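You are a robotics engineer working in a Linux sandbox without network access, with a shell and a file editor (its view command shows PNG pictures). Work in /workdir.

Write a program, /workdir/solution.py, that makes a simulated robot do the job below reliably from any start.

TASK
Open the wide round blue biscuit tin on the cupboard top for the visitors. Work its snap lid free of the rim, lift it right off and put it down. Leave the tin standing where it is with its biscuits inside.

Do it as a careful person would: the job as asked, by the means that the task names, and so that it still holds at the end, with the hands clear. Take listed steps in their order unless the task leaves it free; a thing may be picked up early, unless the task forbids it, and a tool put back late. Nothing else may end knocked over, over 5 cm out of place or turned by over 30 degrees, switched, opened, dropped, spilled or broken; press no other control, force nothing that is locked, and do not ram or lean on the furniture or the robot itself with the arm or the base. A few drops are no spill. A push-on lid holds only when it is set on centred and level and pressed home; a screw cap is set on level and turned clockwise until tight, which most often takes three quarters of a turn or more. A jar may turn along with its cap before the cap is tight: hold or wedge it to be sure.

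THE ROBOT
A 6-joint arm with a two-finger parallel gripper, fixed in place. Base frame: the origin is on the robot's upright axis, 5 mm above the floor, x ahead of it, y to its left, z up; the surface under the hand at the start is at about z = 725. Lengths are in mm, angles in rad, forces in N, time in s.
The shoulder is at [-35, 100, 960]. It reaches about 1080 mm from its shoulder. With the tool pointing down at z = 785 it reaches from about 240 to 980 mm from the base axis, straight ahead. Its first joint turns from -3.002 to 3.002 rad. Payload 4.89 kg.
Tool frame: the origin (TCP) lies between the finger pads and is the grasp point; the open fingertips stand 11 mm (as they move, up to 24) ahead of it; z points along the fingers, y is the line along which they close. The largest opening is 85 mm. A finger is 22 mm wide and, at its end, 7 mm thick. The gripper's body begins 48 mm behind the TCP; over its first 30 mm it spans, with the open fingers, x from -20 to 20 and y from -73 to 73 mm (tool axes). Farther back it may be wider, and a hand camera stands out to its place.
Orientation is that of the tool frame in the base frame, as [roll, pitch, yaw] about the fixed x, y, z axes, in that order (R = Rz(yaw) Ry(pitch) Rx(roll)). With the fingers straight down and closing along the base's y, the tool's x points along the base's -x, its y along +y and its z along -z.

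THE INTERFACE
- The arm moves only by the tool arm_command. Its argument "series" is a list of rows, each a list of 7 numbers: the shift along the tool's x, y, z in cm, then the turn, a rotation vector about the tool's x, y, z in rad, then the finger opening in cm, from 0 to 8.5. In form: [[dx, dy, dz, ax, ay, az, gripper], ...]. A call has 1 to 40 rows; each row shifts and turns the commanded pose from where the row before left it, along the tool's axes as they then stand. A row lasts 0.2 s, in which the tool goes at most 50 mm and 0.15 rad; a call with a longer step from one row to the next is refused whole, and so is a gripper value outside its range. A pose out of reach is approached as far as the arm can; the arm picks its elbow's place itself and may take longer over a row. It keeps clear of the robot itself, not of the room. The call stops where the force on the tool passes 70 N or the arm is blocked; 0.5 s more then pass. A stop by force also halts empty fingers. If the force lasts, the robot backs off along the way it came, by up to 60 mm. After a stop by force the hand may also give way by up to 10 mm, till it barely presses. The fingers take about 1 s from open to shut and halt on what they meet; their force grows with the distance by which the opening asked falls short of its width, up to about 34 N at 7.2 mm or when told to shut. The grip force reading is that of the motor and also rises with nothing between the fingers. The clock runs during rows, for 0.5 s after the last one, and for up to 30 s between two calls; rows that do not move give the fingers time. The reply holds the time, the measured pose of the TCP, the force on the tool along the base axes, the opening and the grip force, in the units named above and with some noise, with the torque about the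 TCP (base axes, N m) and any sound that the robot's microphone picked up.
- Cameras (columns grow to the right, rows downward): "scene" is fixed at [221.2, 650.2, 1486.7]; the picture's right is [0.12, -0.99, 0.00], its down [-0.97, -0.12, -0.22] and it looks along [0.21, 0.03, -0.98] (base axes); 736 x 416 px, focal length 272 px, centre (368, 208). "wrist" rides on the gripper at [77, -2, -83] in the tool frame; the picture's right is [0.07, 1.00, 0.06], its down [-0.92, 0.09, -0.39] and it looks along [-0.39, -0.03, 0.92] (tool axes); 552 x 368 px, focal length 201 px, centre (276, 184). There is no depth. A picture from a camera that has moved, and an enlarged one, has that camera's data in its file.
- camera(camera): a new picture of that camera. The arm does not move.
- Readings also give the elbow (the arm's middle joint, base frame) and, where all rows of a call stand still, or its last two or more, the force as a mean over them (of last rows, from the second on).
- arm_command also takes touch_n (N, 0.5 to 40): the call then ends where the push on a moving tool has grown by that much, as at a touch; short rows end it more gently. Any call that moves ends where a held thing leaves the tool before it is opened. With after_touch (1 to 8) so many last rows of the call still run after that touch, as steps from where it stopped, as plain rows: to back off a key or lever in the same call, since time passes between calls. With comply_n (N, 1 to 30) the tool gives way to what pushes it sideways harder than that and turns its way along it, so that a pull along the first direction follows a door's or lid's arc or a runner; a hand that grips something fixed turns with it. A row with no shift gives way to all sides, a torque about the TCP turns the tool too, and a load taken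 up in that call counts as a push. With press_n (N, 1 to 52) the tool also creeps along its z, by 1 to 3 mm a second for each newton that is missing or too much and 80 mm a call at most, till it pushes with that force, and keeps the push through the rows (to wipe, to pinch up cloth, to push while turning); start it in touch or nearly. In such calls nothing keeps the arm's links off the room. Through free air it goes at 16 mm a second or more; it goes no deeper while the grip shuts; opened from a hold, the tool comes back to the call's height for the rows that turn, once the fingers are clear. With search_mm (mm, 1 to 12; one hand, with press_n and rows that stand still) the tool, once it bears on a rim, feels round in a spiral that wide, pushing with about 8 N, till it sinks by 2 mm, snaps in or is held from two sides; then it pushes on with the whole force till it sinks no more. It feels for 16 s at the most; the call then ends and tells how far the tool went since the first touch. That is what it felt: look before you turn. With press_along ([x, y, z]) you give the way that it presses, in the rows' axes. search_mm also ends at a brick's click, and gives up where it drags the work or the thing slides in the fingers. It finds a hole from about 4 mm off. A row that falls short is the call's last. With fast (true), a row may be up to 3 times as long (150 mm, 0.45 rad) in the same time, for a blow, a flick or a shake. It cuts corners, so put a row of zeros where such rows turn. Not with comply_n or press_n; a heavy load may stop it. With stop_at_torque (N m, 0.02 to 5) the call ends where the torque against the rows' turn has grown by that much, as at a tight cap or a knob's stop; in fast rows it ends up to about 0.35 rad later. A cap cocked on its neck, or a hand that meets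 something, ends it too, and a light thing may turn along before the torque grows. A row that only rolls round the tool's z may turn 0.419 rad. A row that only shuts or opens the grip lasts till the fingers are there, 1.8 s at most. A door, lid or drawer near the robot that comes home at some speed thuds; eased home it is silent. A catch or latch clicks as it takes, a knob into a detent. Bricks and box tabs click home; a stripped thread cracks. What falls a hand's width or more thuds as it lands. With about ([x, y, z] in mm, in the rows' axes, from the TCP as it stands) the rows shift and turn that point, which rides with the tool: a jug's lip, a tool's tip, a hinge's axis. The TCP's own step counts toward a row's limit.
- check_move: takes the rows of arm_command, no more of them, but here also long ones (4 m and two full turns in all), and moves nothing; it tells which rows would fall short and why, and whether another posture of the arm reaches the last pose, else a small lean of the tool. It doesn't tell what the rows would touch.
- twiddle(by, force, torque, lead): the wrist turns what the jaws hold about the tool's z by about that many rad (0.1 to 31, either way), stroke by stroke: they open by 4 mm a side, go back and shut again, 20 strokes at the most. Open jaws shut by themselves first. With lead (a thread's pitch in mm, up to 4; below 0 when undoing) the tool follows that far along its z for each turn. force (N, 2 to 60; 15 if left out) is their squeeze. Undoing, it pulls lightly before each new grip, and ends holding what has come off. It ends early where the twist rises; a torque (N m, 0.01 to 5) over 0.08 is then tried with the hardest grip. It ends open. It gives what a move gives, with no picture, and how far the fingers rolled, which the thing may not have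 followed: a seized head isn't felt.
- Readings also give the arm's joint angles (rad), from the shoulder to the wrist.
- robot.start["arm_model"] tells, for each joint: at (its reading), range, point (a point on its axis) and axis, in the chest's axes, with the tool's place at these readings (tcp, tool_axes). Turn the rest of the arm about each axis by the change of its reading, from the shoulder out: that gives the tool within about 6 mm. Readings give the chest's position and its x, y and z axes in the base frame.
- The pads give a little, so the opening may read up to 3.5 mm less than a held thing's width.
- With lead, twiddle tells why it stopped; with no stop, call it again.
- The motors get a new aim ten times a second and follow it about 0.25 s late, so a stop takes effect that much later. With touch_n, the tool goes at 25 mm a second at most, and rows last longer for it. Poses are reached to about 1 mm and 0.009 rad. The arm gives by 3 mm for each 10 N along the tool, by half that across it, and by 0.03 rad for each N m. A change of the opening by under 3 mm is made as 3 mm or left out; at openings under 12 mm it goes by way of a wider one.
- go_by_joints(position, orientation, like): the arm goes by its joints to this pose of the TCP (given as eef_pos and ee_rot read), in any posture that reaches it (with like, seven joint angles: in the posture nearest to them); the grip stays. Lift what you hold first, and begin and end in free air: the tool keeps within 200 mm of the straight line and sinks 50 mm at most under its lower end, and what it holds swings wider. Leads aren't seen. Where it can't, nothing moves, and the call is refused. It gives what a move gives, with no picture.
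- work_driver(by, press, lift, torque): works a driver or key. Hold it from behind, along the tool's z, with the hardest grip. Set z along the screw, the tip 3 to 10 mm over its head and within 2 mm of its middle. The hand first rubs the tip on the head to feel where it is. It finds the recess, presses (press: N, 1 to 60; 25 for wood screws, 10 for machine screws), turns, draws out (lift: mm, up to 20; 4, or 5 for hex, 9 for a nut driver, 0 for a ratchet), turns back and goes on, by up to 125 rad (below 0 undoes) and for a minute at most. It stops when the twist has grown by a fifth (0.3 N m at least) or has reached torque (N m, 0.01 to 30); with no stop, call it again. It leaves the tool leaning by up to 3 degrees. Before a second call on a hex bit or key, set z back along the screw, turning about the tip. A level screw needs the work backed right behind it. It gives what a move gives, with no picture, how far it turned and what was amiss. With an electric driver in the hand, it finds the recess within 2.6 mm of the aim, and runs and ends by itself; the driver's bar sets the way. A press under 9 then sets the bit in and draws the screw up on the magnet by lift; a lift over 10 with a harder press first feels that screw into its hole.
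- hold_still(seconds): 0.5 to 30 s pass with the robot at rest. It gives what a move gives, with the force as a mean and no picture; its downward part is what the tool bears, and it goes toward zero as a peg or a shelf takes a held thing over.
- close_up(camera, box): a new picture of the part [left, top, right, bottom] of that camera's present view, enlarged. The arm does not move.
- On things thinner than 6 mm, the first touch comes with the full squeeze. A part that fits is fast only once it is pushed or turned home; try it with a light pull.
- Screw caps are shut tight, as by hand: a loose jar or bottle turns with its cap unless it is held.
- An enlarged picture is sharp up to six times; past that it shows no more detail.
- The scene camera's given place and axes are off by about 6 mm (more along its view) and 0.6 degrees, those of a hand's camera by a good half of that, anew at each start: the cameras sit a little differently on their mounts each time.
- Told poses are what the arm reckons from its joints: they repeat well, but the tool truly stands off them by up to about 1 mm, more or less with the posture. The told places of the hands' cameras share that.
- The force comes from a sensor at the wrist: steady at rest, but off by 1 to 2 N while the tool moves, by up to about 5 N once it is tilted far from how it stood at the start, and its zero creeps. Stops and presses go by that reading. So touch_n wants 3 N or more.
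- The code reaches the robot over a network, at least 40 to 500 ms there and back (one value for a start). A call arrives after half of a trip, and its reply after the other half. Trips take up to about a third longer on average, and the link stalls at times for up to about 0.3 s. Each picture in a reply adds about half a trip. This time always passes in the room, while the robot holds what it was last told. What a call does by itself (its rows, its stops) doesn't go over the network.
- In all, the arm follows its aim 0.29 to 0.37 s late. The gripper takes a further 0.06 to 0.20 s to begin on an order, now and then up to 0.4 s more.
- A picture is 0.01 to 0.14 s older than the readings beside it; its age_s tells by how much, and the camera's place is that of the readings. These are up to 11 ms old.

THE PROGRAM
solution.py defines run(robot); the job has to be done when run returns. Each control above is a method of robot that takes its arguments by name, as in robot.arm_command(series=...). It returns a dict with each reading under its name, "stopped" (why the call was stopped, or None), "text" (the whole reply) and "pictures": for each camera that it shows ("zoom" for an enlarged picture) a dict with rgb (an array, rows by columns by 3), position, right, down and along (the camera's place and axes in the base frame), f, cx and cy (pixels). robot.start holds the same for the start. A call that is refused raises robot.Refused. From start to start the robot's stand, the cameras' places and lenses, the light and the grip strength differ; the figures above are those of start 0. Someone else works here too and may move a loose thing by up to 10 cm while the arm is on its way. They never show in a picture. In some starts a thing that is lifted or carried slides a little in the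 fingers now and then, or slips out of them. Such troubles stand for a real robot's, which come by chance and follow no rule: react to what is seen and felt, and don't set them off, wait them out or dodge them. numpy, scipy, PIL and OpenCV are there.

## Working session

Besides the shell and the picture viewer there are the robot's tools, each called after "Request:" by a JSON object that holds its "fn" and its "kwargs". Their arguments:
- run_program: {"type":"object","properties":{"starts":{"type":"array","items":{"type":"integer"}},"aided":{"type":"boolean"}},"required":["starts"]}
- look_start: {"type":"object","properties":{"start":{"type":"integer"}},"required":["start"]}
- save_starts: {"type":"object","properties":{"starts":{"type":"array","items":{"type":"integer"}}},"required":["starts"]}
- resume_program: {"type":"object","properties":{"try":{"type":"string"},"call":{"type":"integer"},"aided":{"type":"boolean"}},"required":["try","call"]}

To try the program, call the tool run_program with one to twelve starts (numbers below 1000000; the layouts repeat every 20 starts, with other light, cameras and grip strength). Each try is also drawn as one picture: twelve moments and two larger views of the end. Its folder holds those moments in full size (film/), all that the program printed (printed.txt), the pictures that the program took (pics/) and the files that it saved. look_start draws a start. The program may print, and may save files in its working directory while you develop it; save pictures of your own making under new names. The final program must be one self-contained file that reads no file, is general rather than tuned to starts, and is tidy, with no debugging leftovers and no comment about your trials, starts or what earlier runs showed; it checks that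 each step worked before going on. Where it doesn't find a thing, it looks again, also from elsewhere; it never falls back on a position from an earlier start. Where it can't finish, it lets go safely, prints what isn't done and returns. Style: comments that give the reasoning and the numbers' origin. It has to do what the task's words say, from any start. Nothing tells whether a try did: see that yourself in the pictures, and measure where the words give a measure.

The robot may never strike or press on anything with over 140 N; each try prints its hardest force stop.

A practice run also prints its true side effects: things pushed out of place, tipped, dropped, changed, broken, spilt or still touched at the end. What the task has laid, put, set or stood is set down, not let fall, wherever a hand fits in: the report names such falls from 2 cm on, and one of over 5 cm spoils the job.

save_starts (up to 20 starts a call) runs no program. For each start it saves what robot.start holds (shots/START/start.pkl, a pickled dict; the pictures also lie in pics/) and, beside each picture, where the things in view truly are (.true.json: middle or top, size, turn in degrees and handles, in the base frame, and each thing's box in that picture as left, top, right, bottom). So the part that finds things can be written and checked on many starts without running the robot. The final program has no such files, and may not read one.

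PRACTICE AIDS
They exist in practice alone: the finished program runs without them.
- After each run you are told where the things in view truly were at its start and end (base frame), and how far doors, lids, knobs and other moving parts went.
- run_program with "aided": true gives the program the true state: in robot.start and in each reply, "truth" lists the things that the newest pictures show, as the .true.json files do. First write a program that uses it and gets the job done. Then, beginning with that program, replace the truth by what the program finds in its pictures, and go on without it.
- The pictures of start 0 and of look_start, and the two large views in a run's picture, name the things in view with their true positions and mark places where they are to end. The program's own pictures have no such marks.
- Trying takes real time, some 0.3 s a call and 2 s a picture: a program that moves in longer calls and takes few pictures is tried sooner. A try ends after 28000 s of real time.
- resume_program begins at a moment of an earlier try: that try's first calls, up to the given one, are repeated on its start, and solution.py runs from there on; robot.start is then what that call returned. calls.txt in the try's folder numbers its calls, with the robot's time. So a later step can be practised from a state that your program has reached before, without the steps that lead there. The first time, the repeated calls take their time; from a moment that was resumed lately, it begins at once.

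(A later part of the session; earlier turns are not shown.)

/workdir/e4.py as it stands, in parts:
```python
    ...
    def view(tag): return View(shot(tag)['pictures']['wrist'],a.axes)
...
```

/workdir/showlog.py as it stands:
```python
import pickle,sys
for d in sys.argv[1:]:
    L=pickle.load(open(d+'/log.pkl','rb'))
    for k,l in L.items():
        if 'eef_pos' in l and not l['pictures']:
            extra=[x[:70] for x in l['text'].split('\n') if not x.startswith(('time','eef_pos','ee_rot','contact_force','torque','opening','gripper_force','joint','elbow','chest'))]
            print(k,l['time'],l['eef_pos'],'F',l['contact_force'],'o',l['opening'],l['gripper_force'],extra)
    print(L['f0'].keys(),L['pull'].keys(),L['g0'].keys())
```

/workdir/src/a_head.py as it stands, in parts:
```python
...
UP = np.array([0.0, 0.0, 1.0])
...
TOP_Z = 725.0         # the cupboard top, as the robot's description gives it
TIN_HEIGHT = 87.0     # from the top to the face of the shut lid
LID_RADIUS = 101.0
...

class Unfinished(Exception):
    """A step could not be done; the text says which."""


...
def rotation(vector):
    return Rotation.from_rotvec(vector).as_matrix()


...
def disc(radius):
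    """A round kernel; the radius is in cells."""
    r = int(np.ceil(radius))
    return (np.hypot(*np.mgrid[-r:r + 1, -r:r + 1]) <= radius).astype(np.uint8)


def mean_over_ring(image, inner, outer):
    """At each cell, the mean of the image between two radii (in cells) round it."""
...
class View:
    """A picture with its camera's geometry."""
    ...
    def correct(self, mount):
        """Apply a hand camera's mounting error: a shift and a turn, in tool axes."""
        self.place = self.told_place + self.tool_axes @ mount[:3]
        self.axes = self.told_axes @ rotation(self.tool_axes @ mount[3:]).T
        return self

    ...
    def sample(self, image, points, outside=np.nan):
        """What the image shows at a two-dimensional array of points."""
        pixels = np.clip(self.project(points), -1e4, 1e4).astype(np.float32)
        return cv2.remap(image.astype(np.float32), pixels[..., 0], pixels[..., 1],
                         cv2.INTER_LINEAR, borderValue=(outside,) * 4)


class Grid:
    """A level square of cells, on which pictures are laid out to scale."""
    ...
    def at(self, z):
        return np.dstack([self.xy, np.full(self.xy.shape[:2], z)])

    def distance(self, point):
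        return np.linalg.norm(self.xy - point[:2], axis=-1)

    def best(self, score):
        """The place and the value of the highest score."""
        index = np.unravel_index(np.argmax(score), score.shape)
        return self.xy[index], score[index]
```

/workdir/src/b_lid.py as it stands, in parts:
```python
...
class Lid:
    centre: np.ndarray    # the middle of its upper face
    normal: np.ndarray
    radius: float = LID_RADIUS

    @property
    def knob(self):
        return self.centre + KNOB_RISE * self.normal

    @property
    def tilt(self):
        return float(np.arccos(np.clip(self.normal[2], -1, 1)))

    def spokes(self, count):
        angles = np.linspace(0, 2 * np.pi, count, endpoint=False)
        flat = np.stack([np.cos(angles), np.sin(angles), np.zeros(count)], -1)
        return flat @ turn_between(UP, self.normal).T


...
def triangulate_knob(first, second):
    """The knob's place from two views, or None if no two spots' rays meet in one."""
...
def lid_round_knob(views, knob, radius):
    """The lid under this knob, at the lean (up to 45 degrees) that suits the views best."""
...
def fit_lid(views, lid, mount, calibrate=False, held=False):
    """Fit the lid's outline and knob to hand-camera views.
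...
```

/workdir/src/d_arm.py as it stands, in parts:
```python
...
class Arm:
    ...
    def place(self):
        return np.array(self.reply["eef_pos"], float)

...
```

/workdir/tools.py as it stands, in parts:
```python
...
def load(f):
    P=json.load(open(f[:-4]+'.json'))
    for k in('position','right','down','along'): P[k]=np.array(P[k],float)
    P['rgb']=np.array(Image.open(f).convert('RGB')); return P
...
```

```bash
cd /workdir; python3 showlog.py runs/007_start7 | cut -c1-200 | head -15; python3 - <<'E'
import pickle,glob
for d in sorted(glob.glob('runs/00[67]_*')):
    L=pickle.load(open(d+'/log.pkl','rb'))
    def T(k,n):
        for t in L[k]['truth']:
            if t['name']==n and t.get('size',[999])[0]>100: return t
    top=T('start','biscuit tin')['foot_top_z']
    print(d[-7:],'touch',round(L['f1']['eef_pos'][2]-top[1],1),L['f1']['mean force'][2],'set',round(L['f7']['eef_pos'][2]-top[0],1),'Fz',[L[k]['mean force'][2] for k in('f2','f4','f5','f6')],'o',[L[k]['opening'] for k in('f3','f5','lift','carry','f6')],'tilt',[(T(k,'lid') or {}).get('tilt') for k in('g1','g2','g3','g4','g5','g6')],[k for k in L if L[k].get('heard')])
E
```

```text
f0 35.8 [571.6, 724.2, 854.4] F [0.5, 0.3, 0.3] o 39.9 0.1 ['mean force: [0.55, 0.42, 0.43]']
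touch 38.8 [571.4, 723.8, 845.5] F [0.0, 0.2, 0.3] o 39.9 0.0 ['stopped in row 12: the force on the tool changed by as much as was ask']
f1 40.1 [571.4, 723.8, 845.5] F [0.1, -0.1, 0.3] o 39.9 0.1 ['mean force: [0.1, 0.09, 0.33]']
back 41.7 [571.3, 723.8, 848.4] F [0.0, 0.2, -0.2] o 39.9 0.1 ['mean force: [0.11, -0.03, -0.07]']
f2 43.0 [571.3, 723.8, 848.4] F [0.1, -0.2, 0.2] o 39.9 0.1 ['mean force: [0.12, -0.03, -0.13]']
shut 46.1 [571.3, 724.0, 848.5] F [0.3, 0.7, 0.4] o 21.3 35.8 ['mean force: [0.21, 0.6, 0.12]']
f3 47.5 [571.3, 724.0, 848.5] F [0.3, 0.8, 0.2] o 21.3 35.7 ['mean force: [0.17, 0.95, 0.24]']
pull 49.9 [571.4, 723.6, 854.6] F [0.1, 0.0, -1.7] o 21.3 36.3 ['mean force: [0.26, 0.17, -1.54]', 'heard: pop']
f4 51.2 [571.4, 723.7, 854.6] F [0.1, 0.2, -1.6] o 21.3 35.7 ['mean force: [0.29, 0.15, -1.6]']
pull2 53.5 [571.5, 723.9, 878.6] F [-0.1, -0.2, -1.7] o 21.3 36.4 ['mean force: [0.16, -0.21, -1.59]']
f5 54.9 [571.5, 723.9, 878.6] F [0.3, -0.4, -1.8] o 21.3 36.2 ['mean force: [0.25, -0.23, -1.69]']
lift 57.1 [571.2, 722.9, 979.3] F [0.0, 0.5, -1.4] o 21.3 36.0 ['out of reach, approached as far as the arm can: row 7 (row 7: joint 3 ']
carry 62.9 [594.7, 291.2, 979.2] F [0.4, 0.2, -0.9] o 21.3 36.0 ['mean force: [0.11, 0.12, -1.04]', 'heard: thud, thud']
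lower 66.4 [595.4, 291.6, 822.8] F [0.5, -0.8, 2.3] o 20.9 35.7 ['mean force: [0.45, -0.52, 2.46]']
f6 67.9 [595.3, 291.6, 823.3] F [-0.1, -0.2, 3.9] o 20.9 35.9 ['mean force: [0.25, -0.46, 2.81]']
_start2 touch 26.0 0.53 set 47.0 Fz [-0.33, -1.35, -1.34, -1.14] o [21.2, 21.2, 21.2, 21.2, 21.2] tilt [0, 0, 0, 0, 2, 2] ['pull']
start10 touch 26.7 0.56 set 46.9 Fz [0.26, -1.0, -1.39, -0.77] o [21.1, 21.1, 21.1, 21.1, 21.1] tilt [0, 0, 0, 0, 2, 2] ['shut']
start11 touch 26.8 0.74 set 57.5 Fz [-0.06, -1.45, -1.51, -1.26] o [20.5, 20.5, 20.5, 20.5, 20.5] tilt [0, 7, 7, 7, 6, 2] ['pull']
start12 touch 27.0 0.51 set 48.7 Fz [-0.25, -1.65, -1.55, -0.6] o [21.1, 21.1, 20.5, 20.5, 20.5] tilt [0, 2, 2, 3, 2, 2] ['pull']
start13 touch 26.6 0.91 set 51.0 Fz [-0.04, -1.08, -1.56, -0.93] o [20.4, 20.4, 20.4, 20.4, 20.4] tilt [0, 0, 4, 4, 3, 2] ['pull']
start14 touch 27.1 0.37 set 49.1 Fz [-0.01, -1.62, -1.41, -0.96] o [21.1, 21.1, 21.1, 21.1, 21.1] tilt [0, 2, 2, 2, 2, 2] ['pull']
start15 touch 26.5 1.01 set 46.3 Fz [0.27, -1.44, -1.36, -0.69] o [21.3, 21.3, 21.3, 21.3, 21.3] tilt [0, 0, 0, 0, 2, 2] ['pull']
_start3 touch 26.4 0.95 set 52.5 Fz [-0.21, -1.64, -1.5, -0.78] o [20.4, 20.4, 20.4, 20.4, 20.4] tilt [0, 3, 3, 3, 3, 2] ['pull']
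_start4 touch 27.0 0.55 set 47.5 Fz [0.37, -1.29, -0.59, -0.81] o [20.7, 20.7, 20.7, 20.7, 20.7] tilt [0, 0, 1, 0, 2, 2] ['pull']
_start6 touch 27.3 0.88 set 47.6 Fz [0.31, -1.67, -1.61, -0.7] o [20.5, 20.5, 20.5, 20.5, 20.5] tilt [0, 0, 0, 0, 2, 2] ['pull']
_start7 touch 26.5 0.33 set 89.3 Fz [-0.13, -1.6, -1.69, 2.81] o [21.3, 21.3, 21.3, 21.3, 20.9] tilt [0, 0, 0, 10, 10, 22] ['pull', 'carry']
_start8 touch 26.5 1.05 set 47.3 Fz [0.63, -0.87, -1.15, -0.43] o [21.2, 21.2, 21.2, 21.2, 21.2] tilt [0, 0, 0, 0, 2, 2] ['pull']
_start9 touch 26.8 0.9 set 47.4 Fz [-0.45, -1.28, -1.77, -0.43] o [20.5, 20.5, 20.5, 20.5, 20.5] tilt [0, 0, 0, 0, 2, 2] ['pull']
```

View /workdir/runs/007_start7/film.png

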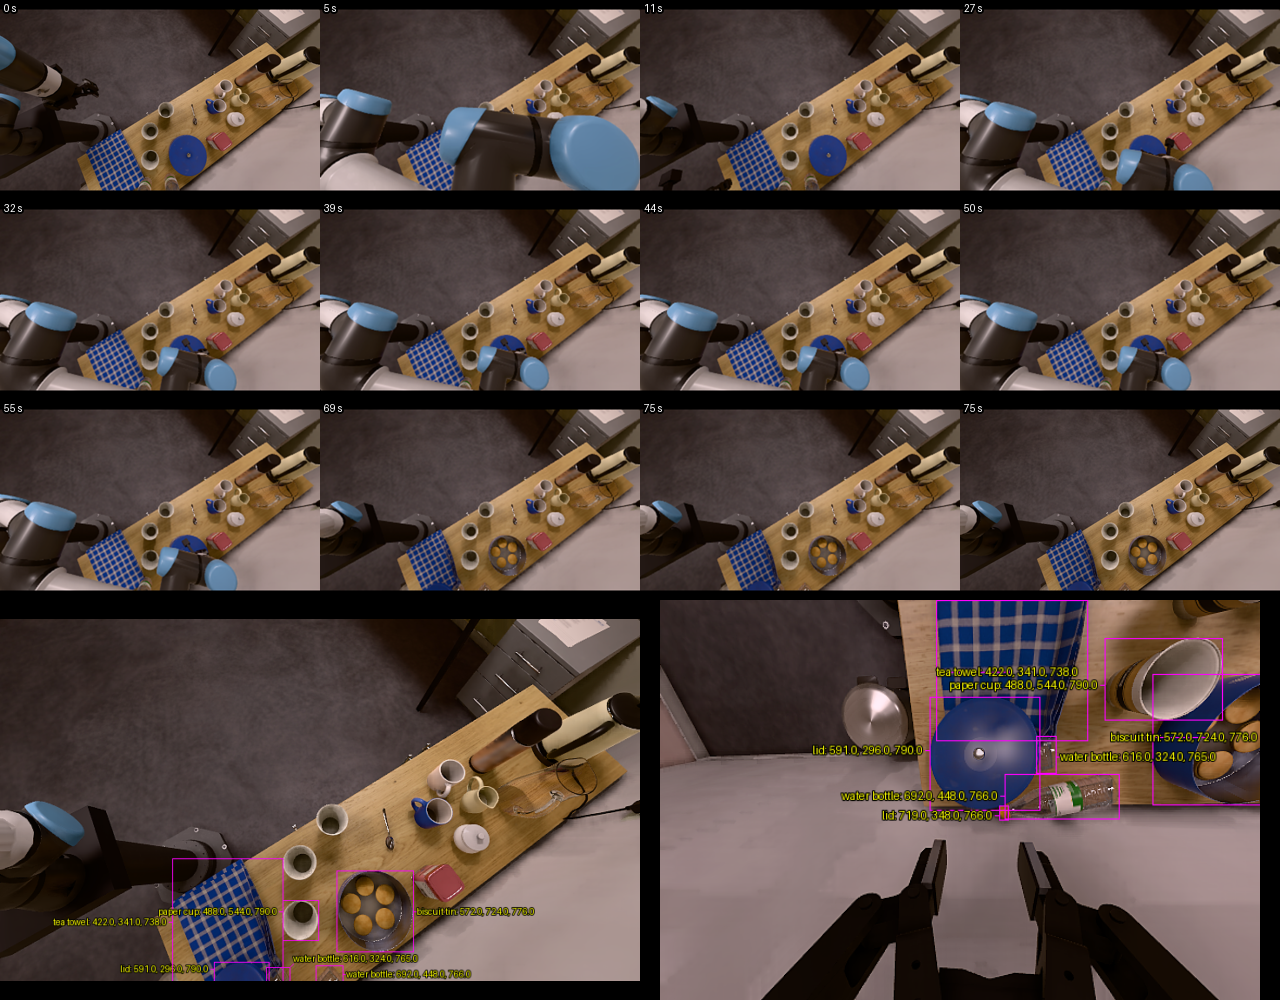

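```bash
cd /workdir; cat > common.py <<'E'
import pickle,json,time,glob,sys
from PIL import Image
np.set_printoptions(precision=2, suppress=True, linewidth=220)
def T(L,k,n):
    for t in L[k]['truth']:
        if t['name']==n and t.get('size',[999])[0]>100: return t
def axes_of(p): return np.array([p[k] for k in('right','down','along')],float)
def V(L,k):
    p=L[k]['pictures']['wrist']; p0=L['start']['pictures']['wrist']
    R0=Rotation.from_euler('xyz',L['start']['ee_rot']).as_matrix()
    return View(p,axes_of(p).T@axes_of(p0)@R0)
E
cat > t2.py <<'E'
exec(open('src/a_head.py').read()+open('src/b_lid.py').read()+open('common.py').read())
for d in sorted(glob.glob('runs/00[67]_*')):
    L=pickle.load(open(d+'/log.pkl','rb'))
    if d.endswith('t7'): print(L['lift']['text'][-420:], L['g0']['taken'])
    t=T(L,'start','biscuit tin'); c=np.array([*t['centre'][:2],t['foot_top_z'][1]+2])
    t0=time.time()
    h=[V(L,'h1'),V(L,'h2')]
    k=triangulate_knob(*h)
    if k is None: print(d,'no knob'); k=c+[0,0,16]
    l=lid_round_knob(h,k,101)
    l1,m,sh1=fit_lid(h,l,np.zeros(6))
    l2,m,sh=fit_lid([V(L,x) for x in('h3','l0','l1','l2')],l1,np.zeros(6),calibrate=True)
    print(d[-7:],k-c,'|',l1.centre-c,'%.1f %.2f'%(np.degrees(l1.tilt),sh1),'|',l2.centre-c,'%.1f R%.1f'%(np.degrees(l2.tilt),l2.radius),m[:3],np.degrees(m[3:]),'%.2f %.1fs'%(sh,time.time()-t0))
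E
python3 t2.py
```

```text
_start2 [-0.24  1.16  9.4 ] | [  1.41   1.14 -14.04] 0.4 1.00 | [-0.17  0.94 -7.53] 0.1 R99.2 [-2.37  0.18 -2.42] [ 0.06  0.43 -0.01] 0.88 0.3s
start10 [-0.92  5.89 17.16] | [ 0.8   6.   -6.75] 0.8 1.00 | [ 0.24 -0.54 -2.11] 0.1 R99.2 [-1.9  -5.68 -0.37] [0.12 0.19 0.08] 0.88 0.3s
start11 [-0.8  -3.04 11.16] | [  0.23  -2.91 -10.82] 0.2 1.00 | [ 0.52  0.27 -3.66] 0.2 R99.2 [ 0.34  2.06 -1.64] [-0.17 -0.28 -0.  ] 0.88 0.2s
start12 [-3.96 -3.17 15.74] | [-3.6  -3.12 -5.14] 0.6 1.00 | [-0.89  0.27 -0.12] 0.1 R99.2 [-2.35  3.13  0.34] [ 0.04 -0.26 -0.08] 0.92 0.3s
start13 [-1.69  0.95 13.29] | [-0.29  1.56 -9.6 ] 0.4 1.00 | [-0.59  0.52 -5.48] 0.3 R99.4 [-0.8   0.76  0.62] [ 0.23  0.03 -0.01] 0.88 0.3s
start14 [-0.06 -1.05 12.47] | [ 1.31 -0.98 -9.67] 0.8 0.97 | [-0.31 -0.37 -4.04] 0.3 R99.2 [-0.38 -0.44 -1.03] [-0.15  0.1  -0.01] 0.85 0.3s
start15 [-3.45 -3.49 11.34] | [ -2.53  -3.04 -10.38] 0.6 0.93 | [ 0.43 -1.18 -5.47] 0.2 R99.3 [-4.04  1.74 -0.  ] [ 0.01 -0.05 -0.06] 0.82 0.3s
_start3 [-5.06 -2.12 17.43] | [-3.82 -2.29 -3.98] 0.6 1.00 | [-1.01  0.71 -1.05] 0.1 R99.3 [-6.31  1.23  0.89] [-0.27  0.34  0.02] 0.87 0.3s
_start4 [ 0.74  0.95 11.42] | [ 1.29  0.66 -8.61] 0.8 1.00 | [ 0.55  0.18 -2.43] 0.4 R99.0 [-0.65  0.62 -0.32] [ 0.17 -0.05  0.02] 0.89 0.3s
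_start6 [-0.23 -0.58 16.82] | [ 0.38 -0.62 -2.9 ] 0.6 1.00 | [0.03 0.26 1.26] 0.1 R99.2 [-0.77 -0.17  0.62] [-0.15 -0.05  0.03] 0.88 0.2s
1]
opening: 21.3
gripper_force: 36.0
joint angles: [0.803, 1.236, 0.0, 0.019, 1.26, 1.571, 0.805]
elbow: [334.0, 293.9, 1100.0]
out of reach, approached as far as the arm can: row 7 (row 7: joint 3 at its end (1 is at the shoulder); short by 19.0 mm and 0.0 rad)
joints allow a turn about the tool's z of: [2.269, -3.84]
chest position: [-0.0, -0.0, 959.8]
chest axes: [[1.0, 0.0, 0.0], [0.0, 1.0, 0.0], [0.0, 0.0, 1.0]] 
_start7 [1.2  1.55 6.78] | [  1.78   1.61 -13.86] 0.4 1.00 | [ 0.09  0.   -7.79] 0.2 R99.4 [ 1.05 -1.52 -0.95] [-0.15 -0.07  0.23] 0.88 0.2s
_start8 [-2.53 -1.04 16.58] | [-1.69 -0.74 -4.35] 0.1 1.00 | [0.55 0.05 1.77] 0.3 R99.2 [-2.81  1.11 -0.66] [ 0.05 -0.05 -0.  ] 0.89 0.2s
_start9 [-2.68 -1.44 19.07] | [-1.43 -1.26 -2.77] 0.2 1.00 | [ 0.59 -0.31  1.37] 0.3 R99.4 [-4.22 -1.34  0.09] [-0.35  0.19 -0.07] 0.86 0.3s
```

```bash
cd /workdir; cat > t3.py <<'E'
exec(open('src/a_head.py').read()+open('src/b_lid.py').read()+open('common.py').read())
tiles=[]
for d in sorted(glob.glob('runs/00[67]_*'))[:12]:
    L=pickle.load(open(d+'/log.pkl','rb'))
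    t=T(L,'start','biscuit tin'); z=t['foot_top_z'][0]
    v=V(L,'s2'); g=Grid(v.place+[30,60,0],260,2.0)
    rgb=np.nan_to_num(v.sample(v.rgb,g.at(z)))
    s=cv2.GaussianBlur(rgb,(0,0),1.0)+3
    w=np.log(s[...,0]/s[...,2])
    tiles.append(np.hstack([rgb.astype(np.uint8),cv2.applyColorMap(np.clip(w/1.6*255,0,255).astype(np.uint8),cv2.COLORMAP_TURBO)[...,::-1]]))
Image.fromarray(np.vstack([np.hstack(tiles[i:i+3]) for i in range(0,12,3)])).save('v.png')
E
python3 t3.py
```

```text
(no output)
```

View /workdir/v.png

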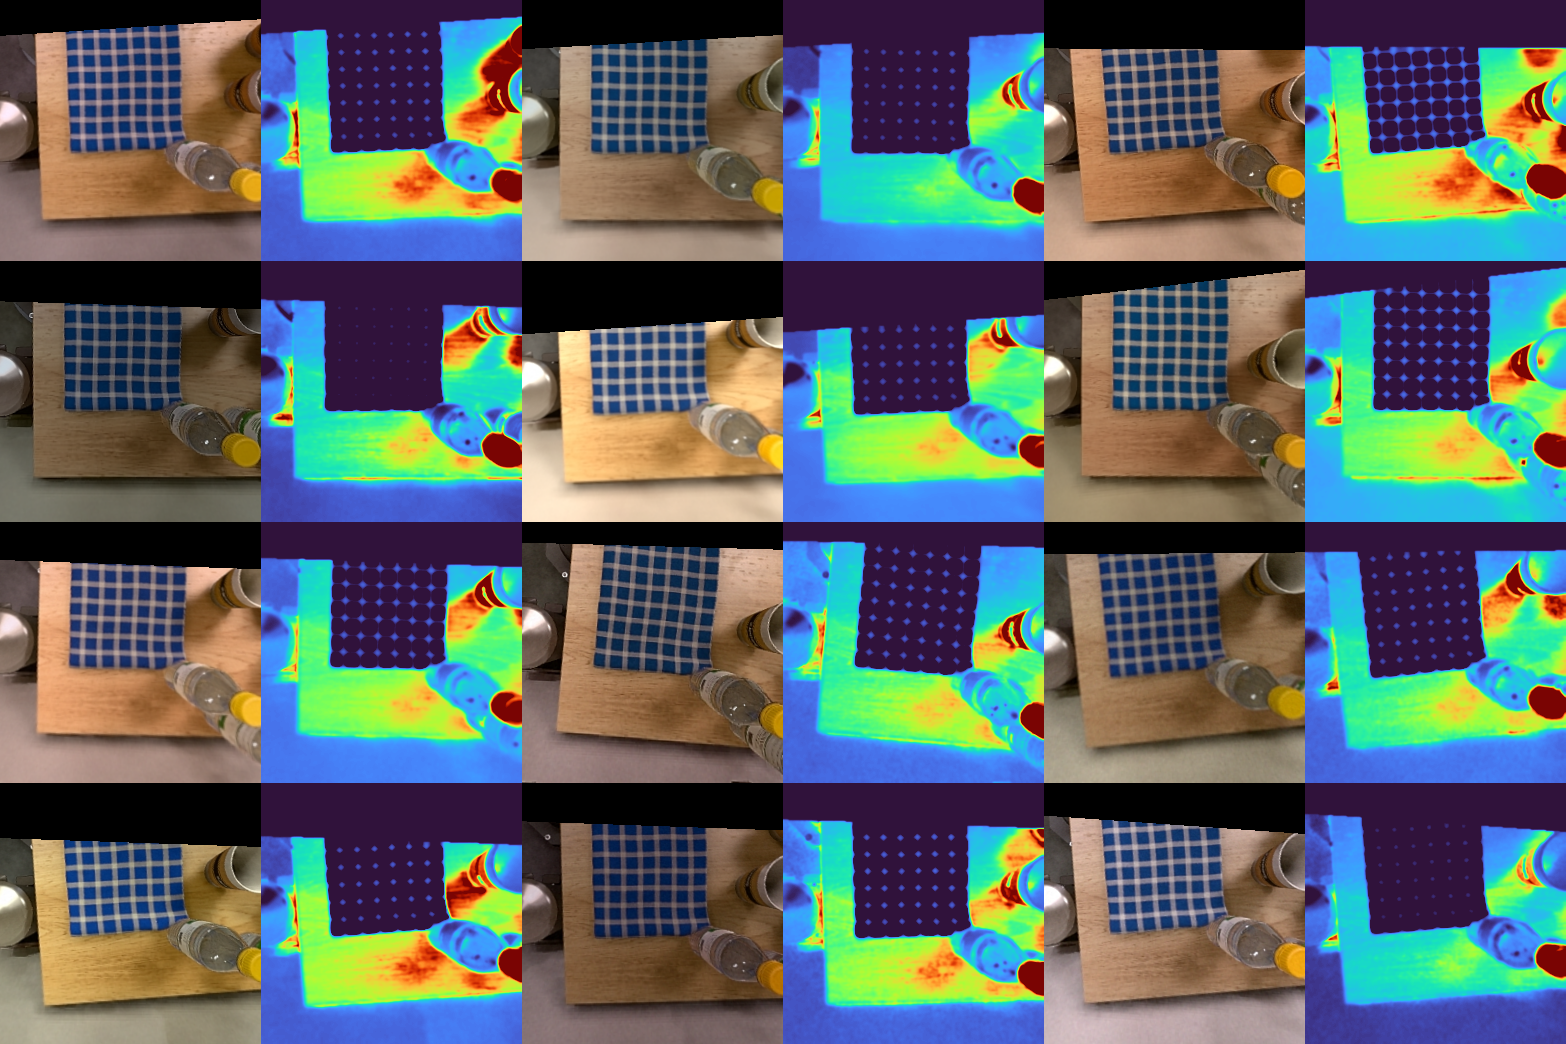

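```bash
cd /workdir; python3 - <<'E'
s=open('src/a_head.py').read()
a=s.index('TIN_HEIGHT = '); b=s.index('class Unfinished')
s=s[:a]+'''TIN_HEIGHT = 85.0     # from the top up to the shut lid's outline (its rounded upper edge)
LID_RADIUS = 99.5     # of that outline
SKIRT = 14.0          # from the outline down to the edge that the lid stands on
KNOB_RADIUS = 11.0
KNOB_RISE = 16.0      # from the outline up to the middle of the knob's chrome cap


'''+s[b:]
open('src/a_head.py','w').write(s)
s=open('src/b_lid.py').read()
s=s.replace("# the middle of its upper face","# the middle of its outline")
open('src/b_lid.py','w').write(s)
E
cat > src/c_room.py <<'E'
# --------------------------------------------------- finding room for the lid

class RoomMap:
    """How much free, flat ground lies round each point of the cupboard top.

    Sheen and shade change the wood's colour too much to go by that alone. But wood is
    smooth, while things (clear bottles too) and the top's borders show sharp edges.
    The checked towel lies flat, a few mm thick, and so counts as ground.
    """

    def __init__(self, view, other, top_z):
        self.grid = grid = Grid(view.place, 600, 2.0)
        ground = grid.at(top_z)
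        colour, seen = self.log_colour(view, ground)

        # The checks are about 22 mm wide and the white stripes 10: closing by 12 mm joins
        # the checks, and blue that holds a disc of 18 mm radius is a tin, lid or mug.
        blue = (view.sample(view.blue, ground, outside=0) > 0.5).astype(np.uint8)
        plain = cv2.morphologyEx(blue, cv2.MORPH_OPEN, disc(18 / grid.cell))
        cloth = cv2.morphologyEx(blue, cv2.MORPH_CLOSE, disc(12 / grid.cell)) * (1 - plain)
        cloth = cv2.morphologyEx(cloth, cv2.MORPH_OPEN, disc(12 / grid.cell))
        labels, count = ndimage.label(cloth)
        areas = np.bincount(labels.ravel()) * grid.cell ** 2
        cloth = (labels > 0) & (areas[labels] > 100 ** 2)
        self.from_cloth = self.distance_to(cloth)

        # An edge is where the colour changes by over 2.5 % a mm; the grain stays below that.
        slope = np.sqrt(sum(np.mean(g ** 2, axis=2) for g in np.gradient(
            cv2.GaussianBlur(colour, (0, 0), 1.3), grid.cell, axis=(0, 1))))
        warmth = cv2.GaussianBlur(colour[..., 0] - colour[..., 2], (0, 0), 1.3)
        self.slope = slope
        blocked = ((slope > 0.025) | (warmth < 0.1)) & (self.from_cloth > 12)
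        self.blocked = blocked
        self.room = self.distance_to(blocked | ~seen)

        # Walls and floor are smooth too, but only at the top's own level does the pattern
        # of grain or checks fall on the same cells from another place.
        other_colour, other_seen = self.log_colour(other, ground)
        a, b = (np.clip(self.pattern(c), -0.05, 0.05) * (seen & other_seen)
                for c in (colour, other_colour))
        both, first, second = (mean_over_ring(product, 0, 70 / grid.cell)
                               for product in (a * b, a * a, b * b))
        self.ncc = both / np.sqrt(np.maximum(first * second, 1e-14))
        self.room[self.ncc < 0.4] = 0

    @staticmethod
    def log_colour(view, ground):
        rgb = view.sample(view.rgb, ground)
        return np.log(np.nan_to_num(rgb) + 8), np.isfinite(rgb[..., 0])

    @staticmethod
    def pattern(colour):
        grey = colour.mean(axis=2)
        return cv2.GaussianBlur(grey, (0, 0), 1.5) - cv2.GaussianBlur(grey, (0, 0), 5)

    def distance_to(self, mask):
        return self.grid.cell * cv2.distanceTransform(
            (~mask).astype(np.uint8), cv2.DIST_L2, cv2.DIST_MASK_PRECISE)


E
cat > t4.py <<'E'
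exec(open('src/a_head.py').read()+open('src/b_lid.py').read()+open('src/c_room.py').read()+open('common.py').read())
tiles=[]
for d in sorted(glob.glob('runs/00[67]_*')):
    L=pickle.load(open(d+'/log.pkl','rb'))
    t=T(L,'start','biscuit tin'); c=np.array([*t['centre'][:2],t['foot_top_z'][1]])
    l2,m,sh=fit_lid([V(L,x) for x in('h3','l0','l1','l2')],Lid(c,UP),np.zeros(6),calibrate=True)
    m[2]+=l2.centre[2]-c[2]
    z=t['foot_top_z'][0]; Rz=rotation(np.radians(t['yaw']+90)*UP)[:2,:2]
    rel=lambda p:Rz.T@(p-c[:2])-[-160,-378]
    out=[]
    for k,o,mm in(('h2','h1',0*m),('s1','h2',0*m),('s2','s1',m)):
        t0=time.time()
        v=V(L,k).correct(mm); M=RoomMap(v,V(L,o).correct(mm),z)
        p,r=M.grid.best(M.room); q,rq=M.grid.best(M.room*(M.from_cloth>8))
        n=lambda p:M.ncc[M.grid.distance(p)<1].mean()
        out.append(f'{rel(p).round()} {r:.0f} {n(p):.2f} {rel(q).round()} {rq:.0f} {n(q):.2f}')
        rgb=np.nan_to_num(v.sample(v.rgb,M.grid.at(z))).astype(np.uint8)
        rgb[M.blocked]=rgb[M.blocked]//2+np.uint8([127,0,0])
        rgb[abs(M.grid.distance(p)-101)<1.5]=(0,255,0); rgb[abs(M.grid.distance(q)-101)<1.5]=(255,255,0)
        if k==sys.argv[1]: tiles.append(rgb[200:470,110:490] if k!='h2' else rgb[200:470,0:380])
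    print(d[-7:],' | '.join(out),'%.1f'%(time.time()-t0))
Image.fromarray(np.vstack([np.hstack(tiles[i:i+4]) for i in range(0,12,4)])).save('v.png')
E
python3 t4.py s2
```

```text
_start2 [ 22. -13.] 131 0.92 [436. 388.] 117 0.42 | [-16. -14.] 156 0.83 [ 195. -376.] 113 0.45 | [49. -4.] 132 0.84 [ 407. -119.] 85 0.40 0.2
start10 [468. 797.] 147 0.40 [468. 797.] 147 0.40 | [-1.  6.] 175 0.78 [ 221. -400.] 153 0.59 | [ 65. -53.] 119 0.86 [417. -13.] 96 0.40 0.2
start11 [ 16. -12.] 124 0.93 [431. 881.] 108 0.41 | [ 274. -623.] 201 0.61 [ 274. -623.] 201 0.61 | [ 66. -49.] 106 0.86 [ 406. -127.] 88 0.40 0.2
start12 [ 25. -31.] 146 0.84 [449. 793.] 123 0.41 | [ 26. -14.] 166 0.42 [ 392. -140.] 96 0.40 | [ 61. -58.] 112 0.77 [408. -14.] 86 0.40 0.2
start13 [454. 291.] 134 0.41 [454. 291.] 134 0.41 | [-21. -23.] 152 0.53 [418. -72.] 118 0.43 | [422.  12.] 100 0.43 [422.  12.] 100 0.43 0.2
start14 [ 381. -302.] 164 0.45 [ 381. -302.] 164 0.45 | [-17. -16.] 158 0.73 [ 191. -376.] 116 0.48 | [ 47. -11.] 131 0.77 [ 411. -135.] 92 0.41 0.2
start15 [34. -9.] 120 0.88 [ 386. -217.] 113 0.41 | [ 197. -395.] 123 0.41 [ 197. -395.] 123 0.41 | [ 60. -48.] 109 0.70 [ 402. -116.] 89 0.45 0.2
_start3 [ 34. -23.] 135 0.71 [ 399. -181.] 84 0.40 | [ 218. -398.] 143 0.83 [ 218. -398.] 143 0.83 | [44. -8.] 132 0.74 [401. -67.] 81 0.40 0.2
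_start4 [-23. -43.] 128 0.96 [409. 720.] 91 0.41 | [ 242. -589.] 171 0.47 [ 242. -589.] 171 0.47 | [ 49. -50.] 125 0.86 [ 402. -101.] 82 0.42 0.2
_start6 [ 392. -312.] 161 0.40 [ 392. -312.] 161 0.40 | [ 289. -595.] 208 0.89 [ 289. -595.] 208 0.89 | [ 83. -64.] 99 0.84 [413. -15.] 88 0.40 0.2
_start7 [  9. -17.] 135 0.98 [450. 334.] 126 0.40 | [ 291. -597.] 220 0.59 [ 291. -597.] 220 0.59 | [64. -0.] 121 0.81 [403. -72.] 80 0.43 0.2
_start8 [ -7. -27.] 149 0.81 [  8. 491.] 66 0.85 | [-28. -24.] 154 0.41 [-29. 165.] 62 0.46 | [ 58. -63.] 112 0.87 [ 224. -112.] 67 0.84 0.2
_start9 [654. 263.] 164 0.40 [654. 263.] 164 0.40 | [ 224. -369.] 141 0.70 [ 224. -369.] 141 0.70 | [66. 25.] 104 0.81 [413.  23.] 94 0.41 0.2
```

View /workdir/v.png

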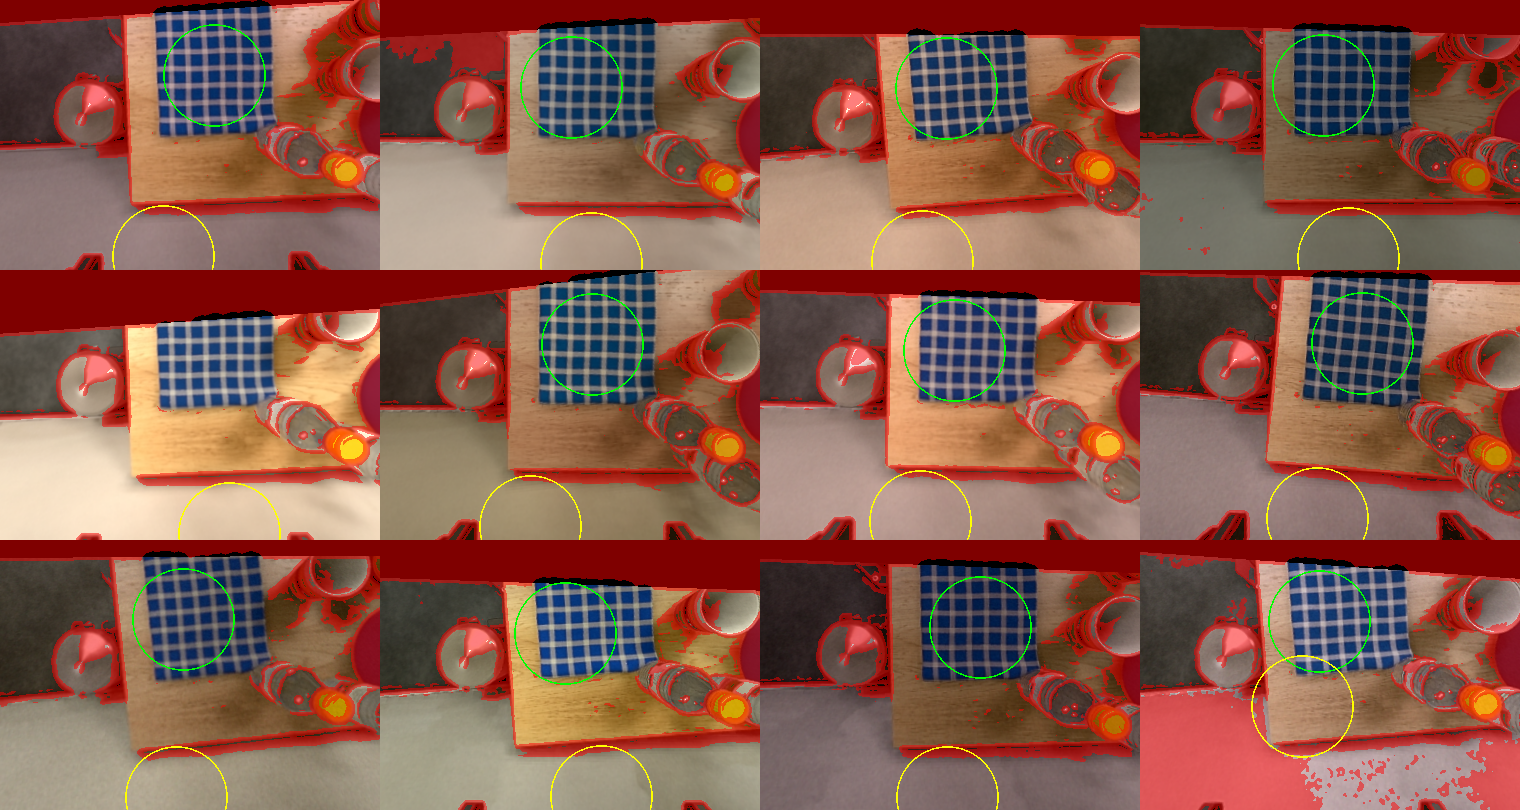

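```bash
cd /workdir; cat > src/c_room.py <<'E'
# --------------------------------------------------- finding room for the lid

def blur(image, cells):
    return cv2.GaussianBlur(image, (0, 0), cells)


def steepness(image, cell):
    return np.hypot(*np.gradient(image, cell))


class Ground:
    """One view laid out on the cupboard top, its cells sorted into wood, cloth and the rest.

    Sheen and shade change the wood's colour too much to draw borders by it. But wood is
    smooth, while things (clear bottles too) and the top's own borders show sharp edges.
    The folded towel lies flat, a few mm thick, and so counts as ground.
    """

    def __init__(self, view, grid, top_z):
        def shaped(mask, how, radius):
            return cv2.morphologyEx(mask.astype(np.uint8), how, disc(radius / grid.cell)) > 0

        rgb = view.sample(view.rgb, grid.at(top_z))
        self.seen = shaped(np.isfinite(rgb[..., 0]), cv2.MORPH_ERODE, 10)
        colour = np.log(np.nan_to_num(rgb) + 8)    # differences of logs ignore brightness
        grey = colour.mean(axis=2)
        warmth = blur(colour[..., 0] - colour[..., 2], 1.5)

        # The checks are about 22 mm wide and the white stripes 10: closing by 12 mm joins
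        # the checks, and blue that holds a disc of 18 mm radius is a tin, lid or mug.
        blue = view.sample(view.blue, grid.at(top_z), outside=0) > 0.5
        checked = shaped(blue, cv2.MORPH_CLOSE, 12) & ~shaped(blue, cv2.MORPH_OPEN, 18)
        self.cloth = grid.patches(shaped(checked, cv2.MORPH_OPEN, 12), 100 ** 2)
        # The towel's hem, a white stripe and its shadow reach 18 mm past its last checks.
        off_cloth = grid.distance_to(self.cloth) > 18

        # An edge is a change of 2.5 % a mm. The grain reaches that only in specks.
        slope = np.hypot(steepness(blur(grey, 1.5), grid.cell), steepness(warmth, grid.cell))
        self.edges = grid.patches((slope > 0.025) & off_cloth & self.seen, 16 ** 2)

        # Wood is the warmer of the two sorts of smooth surface (Otsu's split). The top is
        # the patch of it that the blue things lie on; a warm wall is another patch.
        smooth = self.seen & off_cloth & ~self.edges & ~blue
        levels = np.clip(200 * warmth[smooth], 0, 255).astype(np.uint8)
        split = cv2.threshold(levels, 0, 255, cv2.THRESH_OTSU)[0] / 200
        labels, _ = ndimage.label(shaped((warmth > split) | blue | ~off_cloth, cv2.MORPH_OPEN, 10))
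        self.top = labels == 1 + np.argmax(np.bincount(labels[blue], minlength=2)[1:])

        pattern = np.clip(blur(grey, 1.0) - blur(grey, 4.0), -0.05, 0.05)
        self.pattern = pattern * (grid.distance_to(self.edges | ~self.seen) > 16)


class RoomMap:
    """The radius of free, flat ground round each point of the top, as two views agree on it."""

    def __init__(self, first, second, top_z):
        self.grid = grid = Grid(first.place, 560, 2.0)
        a, b = Ground(first, grid, top_z), Ground(second, grid, top_z)
        self.from_cloth = grid.distance_to(a.cloth | b.cloth)
        self.room = grid.distance_to(a.edges | b.edges | ~(a.seen | b.seen))

        def under_lid(image):
            return mean_over_ring(image, 0, LID_RADIUS / grid.cell)

        # Only at the top's own level do grain and checks fall on the same cells in both
        # views. The added term, a contrast of 1 %, keeps a blank wall from passing by chance.
        level = under_lid(a.pattern * b.pattern) / (
            under_lid((a.pattern ** 2 + b.pattern ** 2) * a.seen * b.seen) / 2 + 0.01 ** 2)
        self.level, self.ontop, self.a, self.b = level, under_lid(a.top | b.top), a, b
        self.room[(level < 0.35) | (under_lid(a.top | b.top) < 0.75)] = 0


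E
python3 - <<'E'
s=open('src/a_head.py').read()
s=s.replace('''    def best(self, score):''','''    def distance_to(self, mask):
        return self.cell * cv2.distanceTransform((~mask).astype(np.uint8), cv2.DIST_L2,
                                                 cv2.DIST_MASK_PRECISE)

    def patches(self, mask, least_area):
        """The mask without its patches of less than that many square mm."""
        labels, _ = ndimage.label(mask, np.ones((3, 3)))
        return mask & (np.bincount(labels.ravel())[labels] * self.cell ** 2 >= least_area)

    def best(self, score):''')
open('src/a_head.py','w').write(s)
E
cat > t4.py <<'E'
exec(open('src/a_head.py').read()+open('src/b_lid.py').read()+open('src/c_room.py').read()+open('common.py').read())
tiles=[]
for d in sorted(glob.glob('runs/00[67]_*')):
    L=pickle.load(open(d+'/log.pkl','rb'))
    t=T(L,'start','biscuit tin'); c=np.array([*t['centre'][:2],t['foot_top_z'][1]])
    l2,m,sh=fit_lid([V(L,x) for x in('h3','l0','l1','l2')],Lid(c,UP),np.zeros(6),calibrate=True)
    m[2]+=l2.centre[2]-c[2]
    z=t['foot_top_z'][0]; Rz=rotation(np.radians(t['yaw']+90)*UP)[:2,:2]
    rel=lambda p:Rz.T@(p-c[:2])-[-160,-378]
    out=[]
    for k,o,mm in(('h2','h1',0*m),('s2','s1',m)):
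        t0=time.time()
        v=V(L,k).correct(mm); M=RoomMap(v,V(L,o).correct(mm),z)
        p,r=M.grid.best(M.room); q,rq=M.grid.best(M.room*(M.from_cloth>8))
        n=lambda p:'%.2f %.2f'%(M.level[M.grid.distance(p)<1].mean(),M.ontop[M.grid.distance(p)<1].mean())
        out.append(f'{rel(p).round()} {r:.0f} {n(p)} {rel(q).round()} {rq:.0f} {n(q)}')
        rgb=np.nan_to_num(v.sample(v.rgb,M.grid.at(z))).astype(np.uint8)
        rgb[~M.a.top]//=2
        e=M.a.edges|M.b.edges
        rgb[e]=rgb[e]//2+np.uint8([127,0,0])
        rgb[abs(M.grid.distance(p)-101)<1.5]=(0,255,0); rgb[abs(M.grid.distance(q)-101)<1.5]=(255,255,0)
        if k==sys.argv[1]: tiles.append(rgb[160:430,90:470] if k!='h2' else rgb[180:450,0:380])
    print(d[-7:],' | '.join(out),'%.1f'%(time.time()-t0))
Image.fromarray(np.vstack([np.hstack(tiles[i:i+4]) for i in range(0,12,4)])).save('v.png')
E
python3 t4.py s2
```

```text
_start2 [-528. -216.] 0 -0.00 -0.00 [-528. -216.] 0 -0.00 -0.00 | [-482. -594.] 0 -0.00 0.00 [-482. -594.] 0 -0.00 0.00 0.2
start10 [-508. -247.] 0 -0.00 0.00 [-508. -247.] 0 -0.00 0.00 | [-469. -615.] 0 -0.00 0.00 [-469. -615.] 0 -0.00 0.00 0.2
start11 [-565. -186.] 0 0.00 0.00 [-565. -186.] 0 0.00 0.00 | [-516. -552.] 0 -0.00 -0.00 [-516. -552.] 0 -0.00 -0.00 0.2
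start12 [-529. -230.] 0 -0.00 0.00 [-529. -230.] 0 -0.00 0.00 | [-478. -595.] 0 -0.00 0.00 [-478. -595.] 0 -0.00 0.00 0.2
start13 [-517. -216.] 0 -0.00 0.00 [-517. -216.] 0 -0.00 0.00 | [-486. -594.] 0 0.00 0.00 [-486. -594.] 0 0.00 0.00 0.2
start14 [-501. -262.] 0 0.00 0.00 [-501. -262.] 0 0.00 0.00 | [-461. -615.] 0 0.00 0.00 [-461. -615.] 0 0.00 0.00 0.2
start15 [-490. -249.] 0 -0.00 0.00 [-490. -249.] 0 -0.00 0.00 | [-460. -616.] 0 0.00 0.00 [-460. -616.] 0 0.00 0.00 0.2
_start3 [-443. -303.] 0 0.00 0.00 [-443. -303.] 0 0.00 0.00 | [-405. -674.] 0 0.00 0.00 [-405. -674.] 0 0.00 0.00 0.2
_start4 [-564. -171.] 0 -0.00 0.00 [-564. -171.] 0 -0.00 0.00 | [-523. -539.] 0 -0.00 0.00 [-523. -539.] 0 -0.00 0.00 0.2
_start6 [-541. -207.] 0 -0.00 0.00 [-541. -207.] 0 -0.00 0.00 | [-500. -575.] 0 0.00 0.00 [-500. -575.] 0 0.00 0.00 0.2
_start7 [-526. -234.] 0 -0.00 -0.00 [-526. -234.] 0 -0.00 -0.00 | [-480. -611.] 0 0.00 -0.00 [-480. -611.] 0 0.00 -0.00 0.2
_start8 [-559. -182.] 0 -0.00 0.00 [-559. -182.] 0 -0.00 0.00 | [-509. -554.] 0 0.00 -0.00 [-509. -554.] 0 0.00 -0.00 0.2
_start9 [-456. -312.] 0 0.00 -0.00 [-456. -312.] 0 0.00 -0.00 | [-10.  -6.] 168 0.67 0.76 [169. -54.] 121 0.76 1.00 0.2
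```

View /workdir/v.png

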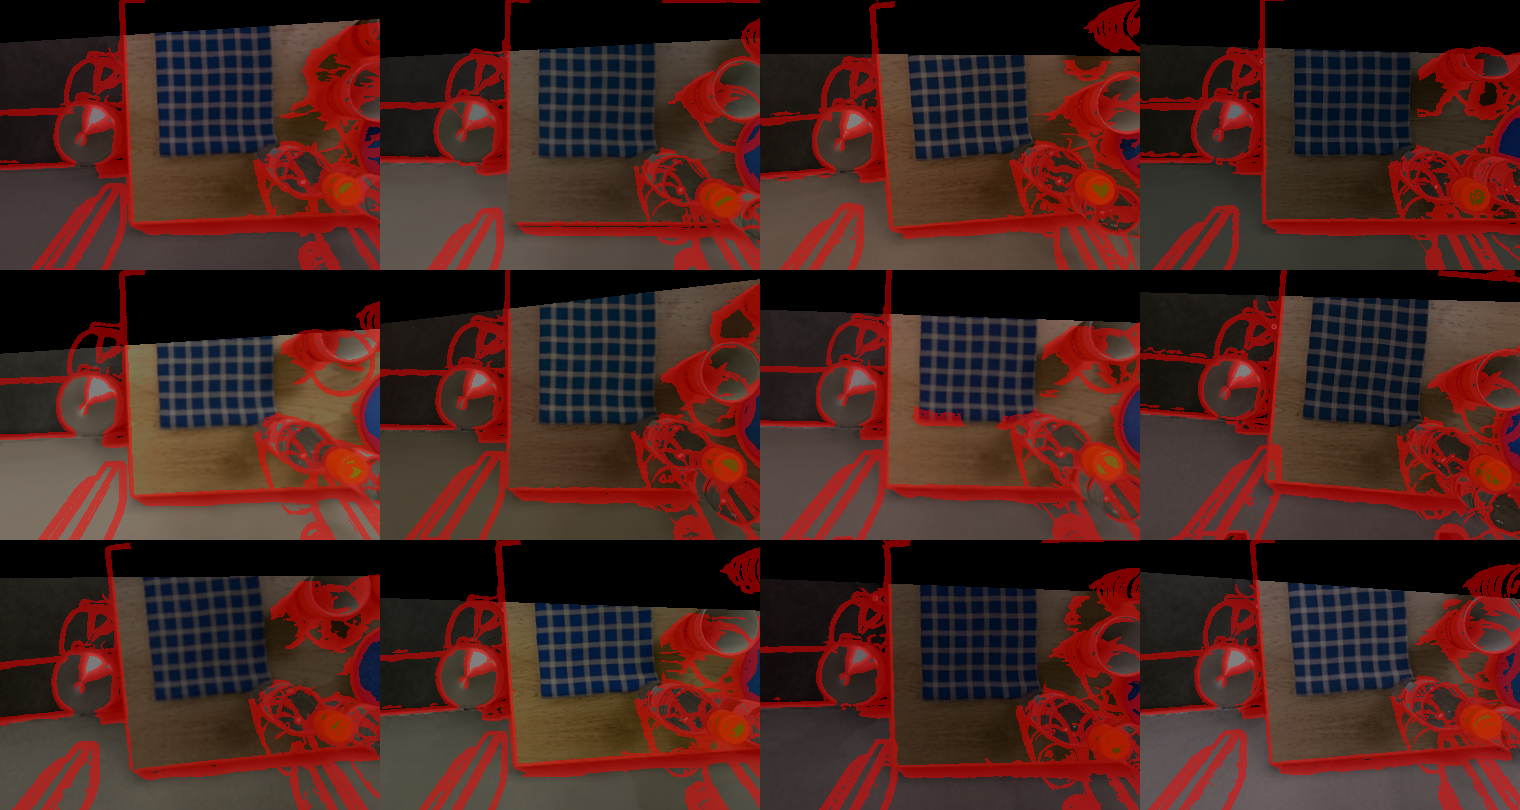

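```bash
cd /workdir; python3 - <<'E'
s=open('src/c_room.py').read()
a=s.index("        self.cloth = grid.patches"); b=s.index("        pattern = np.clip")
s=s[:a]+'''        checked = grid.patches(shaped(checked, cv2.MORPH_OPEN, 12), 100 ** 2)
        # Blur pales the outermost row of checks; it is still bluer than red.
        checked |= (warmth < -0.05) & (grid.distance_to(checked) < 35) & ~plain
        self.cloth = shaped(checked, cv2.MORPH_CLOSE, 12)
        # The towel's hem, a white stripe and its shadow reach 18 mm past its last checks.
        off_cloth = grid.distance_to(self.cloth) > 18

        # An edge is a change of 2.2 % a mm. The grain reaches that only in specks. What
        # comes up to the hem is taken to go on across it.
        slope = np.hypot(steepness(blur(grey, 1.5), grid.cell), steepness(warmth, grid.cell))
        edges = grid.patches((slope > 0.022) & off_cloth & self.seen, 18 ** 2)
        self.edges = edges | (~off_cloth & ~self.cloth & (grid.distance_to(edges) < 12))

        # Wood is the warmer of the two sorts of smooth surface (Otsu's split). The top is
        # what of it touches the tin or the towel; a warm wall does not.
        smooth = self.seen & off_cloth & ~self.edges & ~blue
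        levels = np.clip(200 * warmth[smooth], 0, 200).astype(np.uint8)
        split = cv2.threshold(levels, 0, 255, cv2.THRESH_OTSU)[0] / 200
        labels, _ = ndimage.label(shaped((warmth > split) | ~off_cloth, cv2.MORPH_OPEN, 10))
        self.top = (labels > 0) & np.isin(labels, labels[grid.distance_to(plain | checked) < 15])

'''+s[b:]
s=s.replace('''        checked = shaped(blue, cv2.MORPH_CLOSE, 12) & ~shaped(blue, cv2.MORPH_OPEN, 18)
''','''        plain = shaped(blue, cv2.MORPH_OPEN, 18)
        checked = shaped(blue, cv2.MORPH_CLOSE, 12) & ~plain
''')
open('src/c_room.py','w').write(s)
E
python3 t4.py s2
```

```text
_start2 [ 36. -10.] 137 0.89 1.00 [ 72. 787.] 58 0.67 0.88 | [ -9. -12.] 164 0.76 1.00 [178. -56.] 116 0.77 1.00 0.3
start10 [54. -7.] 116 0.85 1.00 [122. 657.] 57 0.60 0.91 | [-17. -15.] 158 0.73 1.00 [173. -57.] 118 0.79 1.00 0.3
start11 [-5. 18.] 106 0.86 1.00 [-37. 115.] 65 0.77 0.95 | [-13. -10.] 163 0.68 1.00 [175. -58.] 115 0.76 1.00 0.3
start12 [ 22. -39.] 138 0.80 1.00 [ 59. 576.] 83 0.67 1.00 | [ 28. -24.] 150 0.67 1.00 [171. -56.] 116 0.70 1.00 0.3
start13 [76. 16.] 93 0.76 1.00 [ 43. 557.] 66 0.48 0.90 | [-24. -26.] 149 0.58 1.00 [175. -59.] 116 0.77 1.00 0.3
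start14 [ 51. -54.] 117 0.81 1.00 [ 95. 600.] 68 0.69 0.78 | [-17. -17.] 156 0.69 1.00 [177. -59.] 116 0.72 1.00 0.3
start15 [18. 23.] 90 0.69 0.99 [ 94. 637.] 80 0.67 0.99 | [-28. -24.] 150 0.55 1.00 [168. -62.] 116 0.65 1.00 0.3
_start3 [ 41. -56.] 126 0.62 1.00 [ 82. 572.] 70 0.62 1.00 | [-15. -17.] 157 0.67 1.00 [175. -53.] 114 0.71 1.00 0.3
_start4 [ 32. -30.] 137 0.89 1.00 [ 54. 599.] 66 0.59 0.95 | [-22. -26.] 149 0.75 1.00 [173. -59.] 116 0.76 1.00 0.3
_start6 [ 45. -55.] 125 0.70 1.00 [ 76. 576.] 78 0.66 1.00 | [-24. -18.] 158 0.61 1.00 [182. -81.] 93 0.73 1.00 0.3
_start7 [-29. -16.] 149 0.90 1.00 [174. -94.] 69 0.82 0.92 | [-10. -13.] 163 0.69 1.00 [179. -78.] 95 0.73 1.00 0.2
_start8 [ -7. -44.] 134 0.73 1.00 [  6. 489.] 63 0.51 0.83 | [-16. -14.] 160 0.69 1.00 [171. -59.] 116 0.75 1.00 0.2
_start9 [ 75. -80.] 101 0.64 1.00 [ 70. 582.] 84 0.70 0.98 | [-26.  -5.] 168 0.63 1.00 [175. -60.] 115 0.76 1.00 0.2
```

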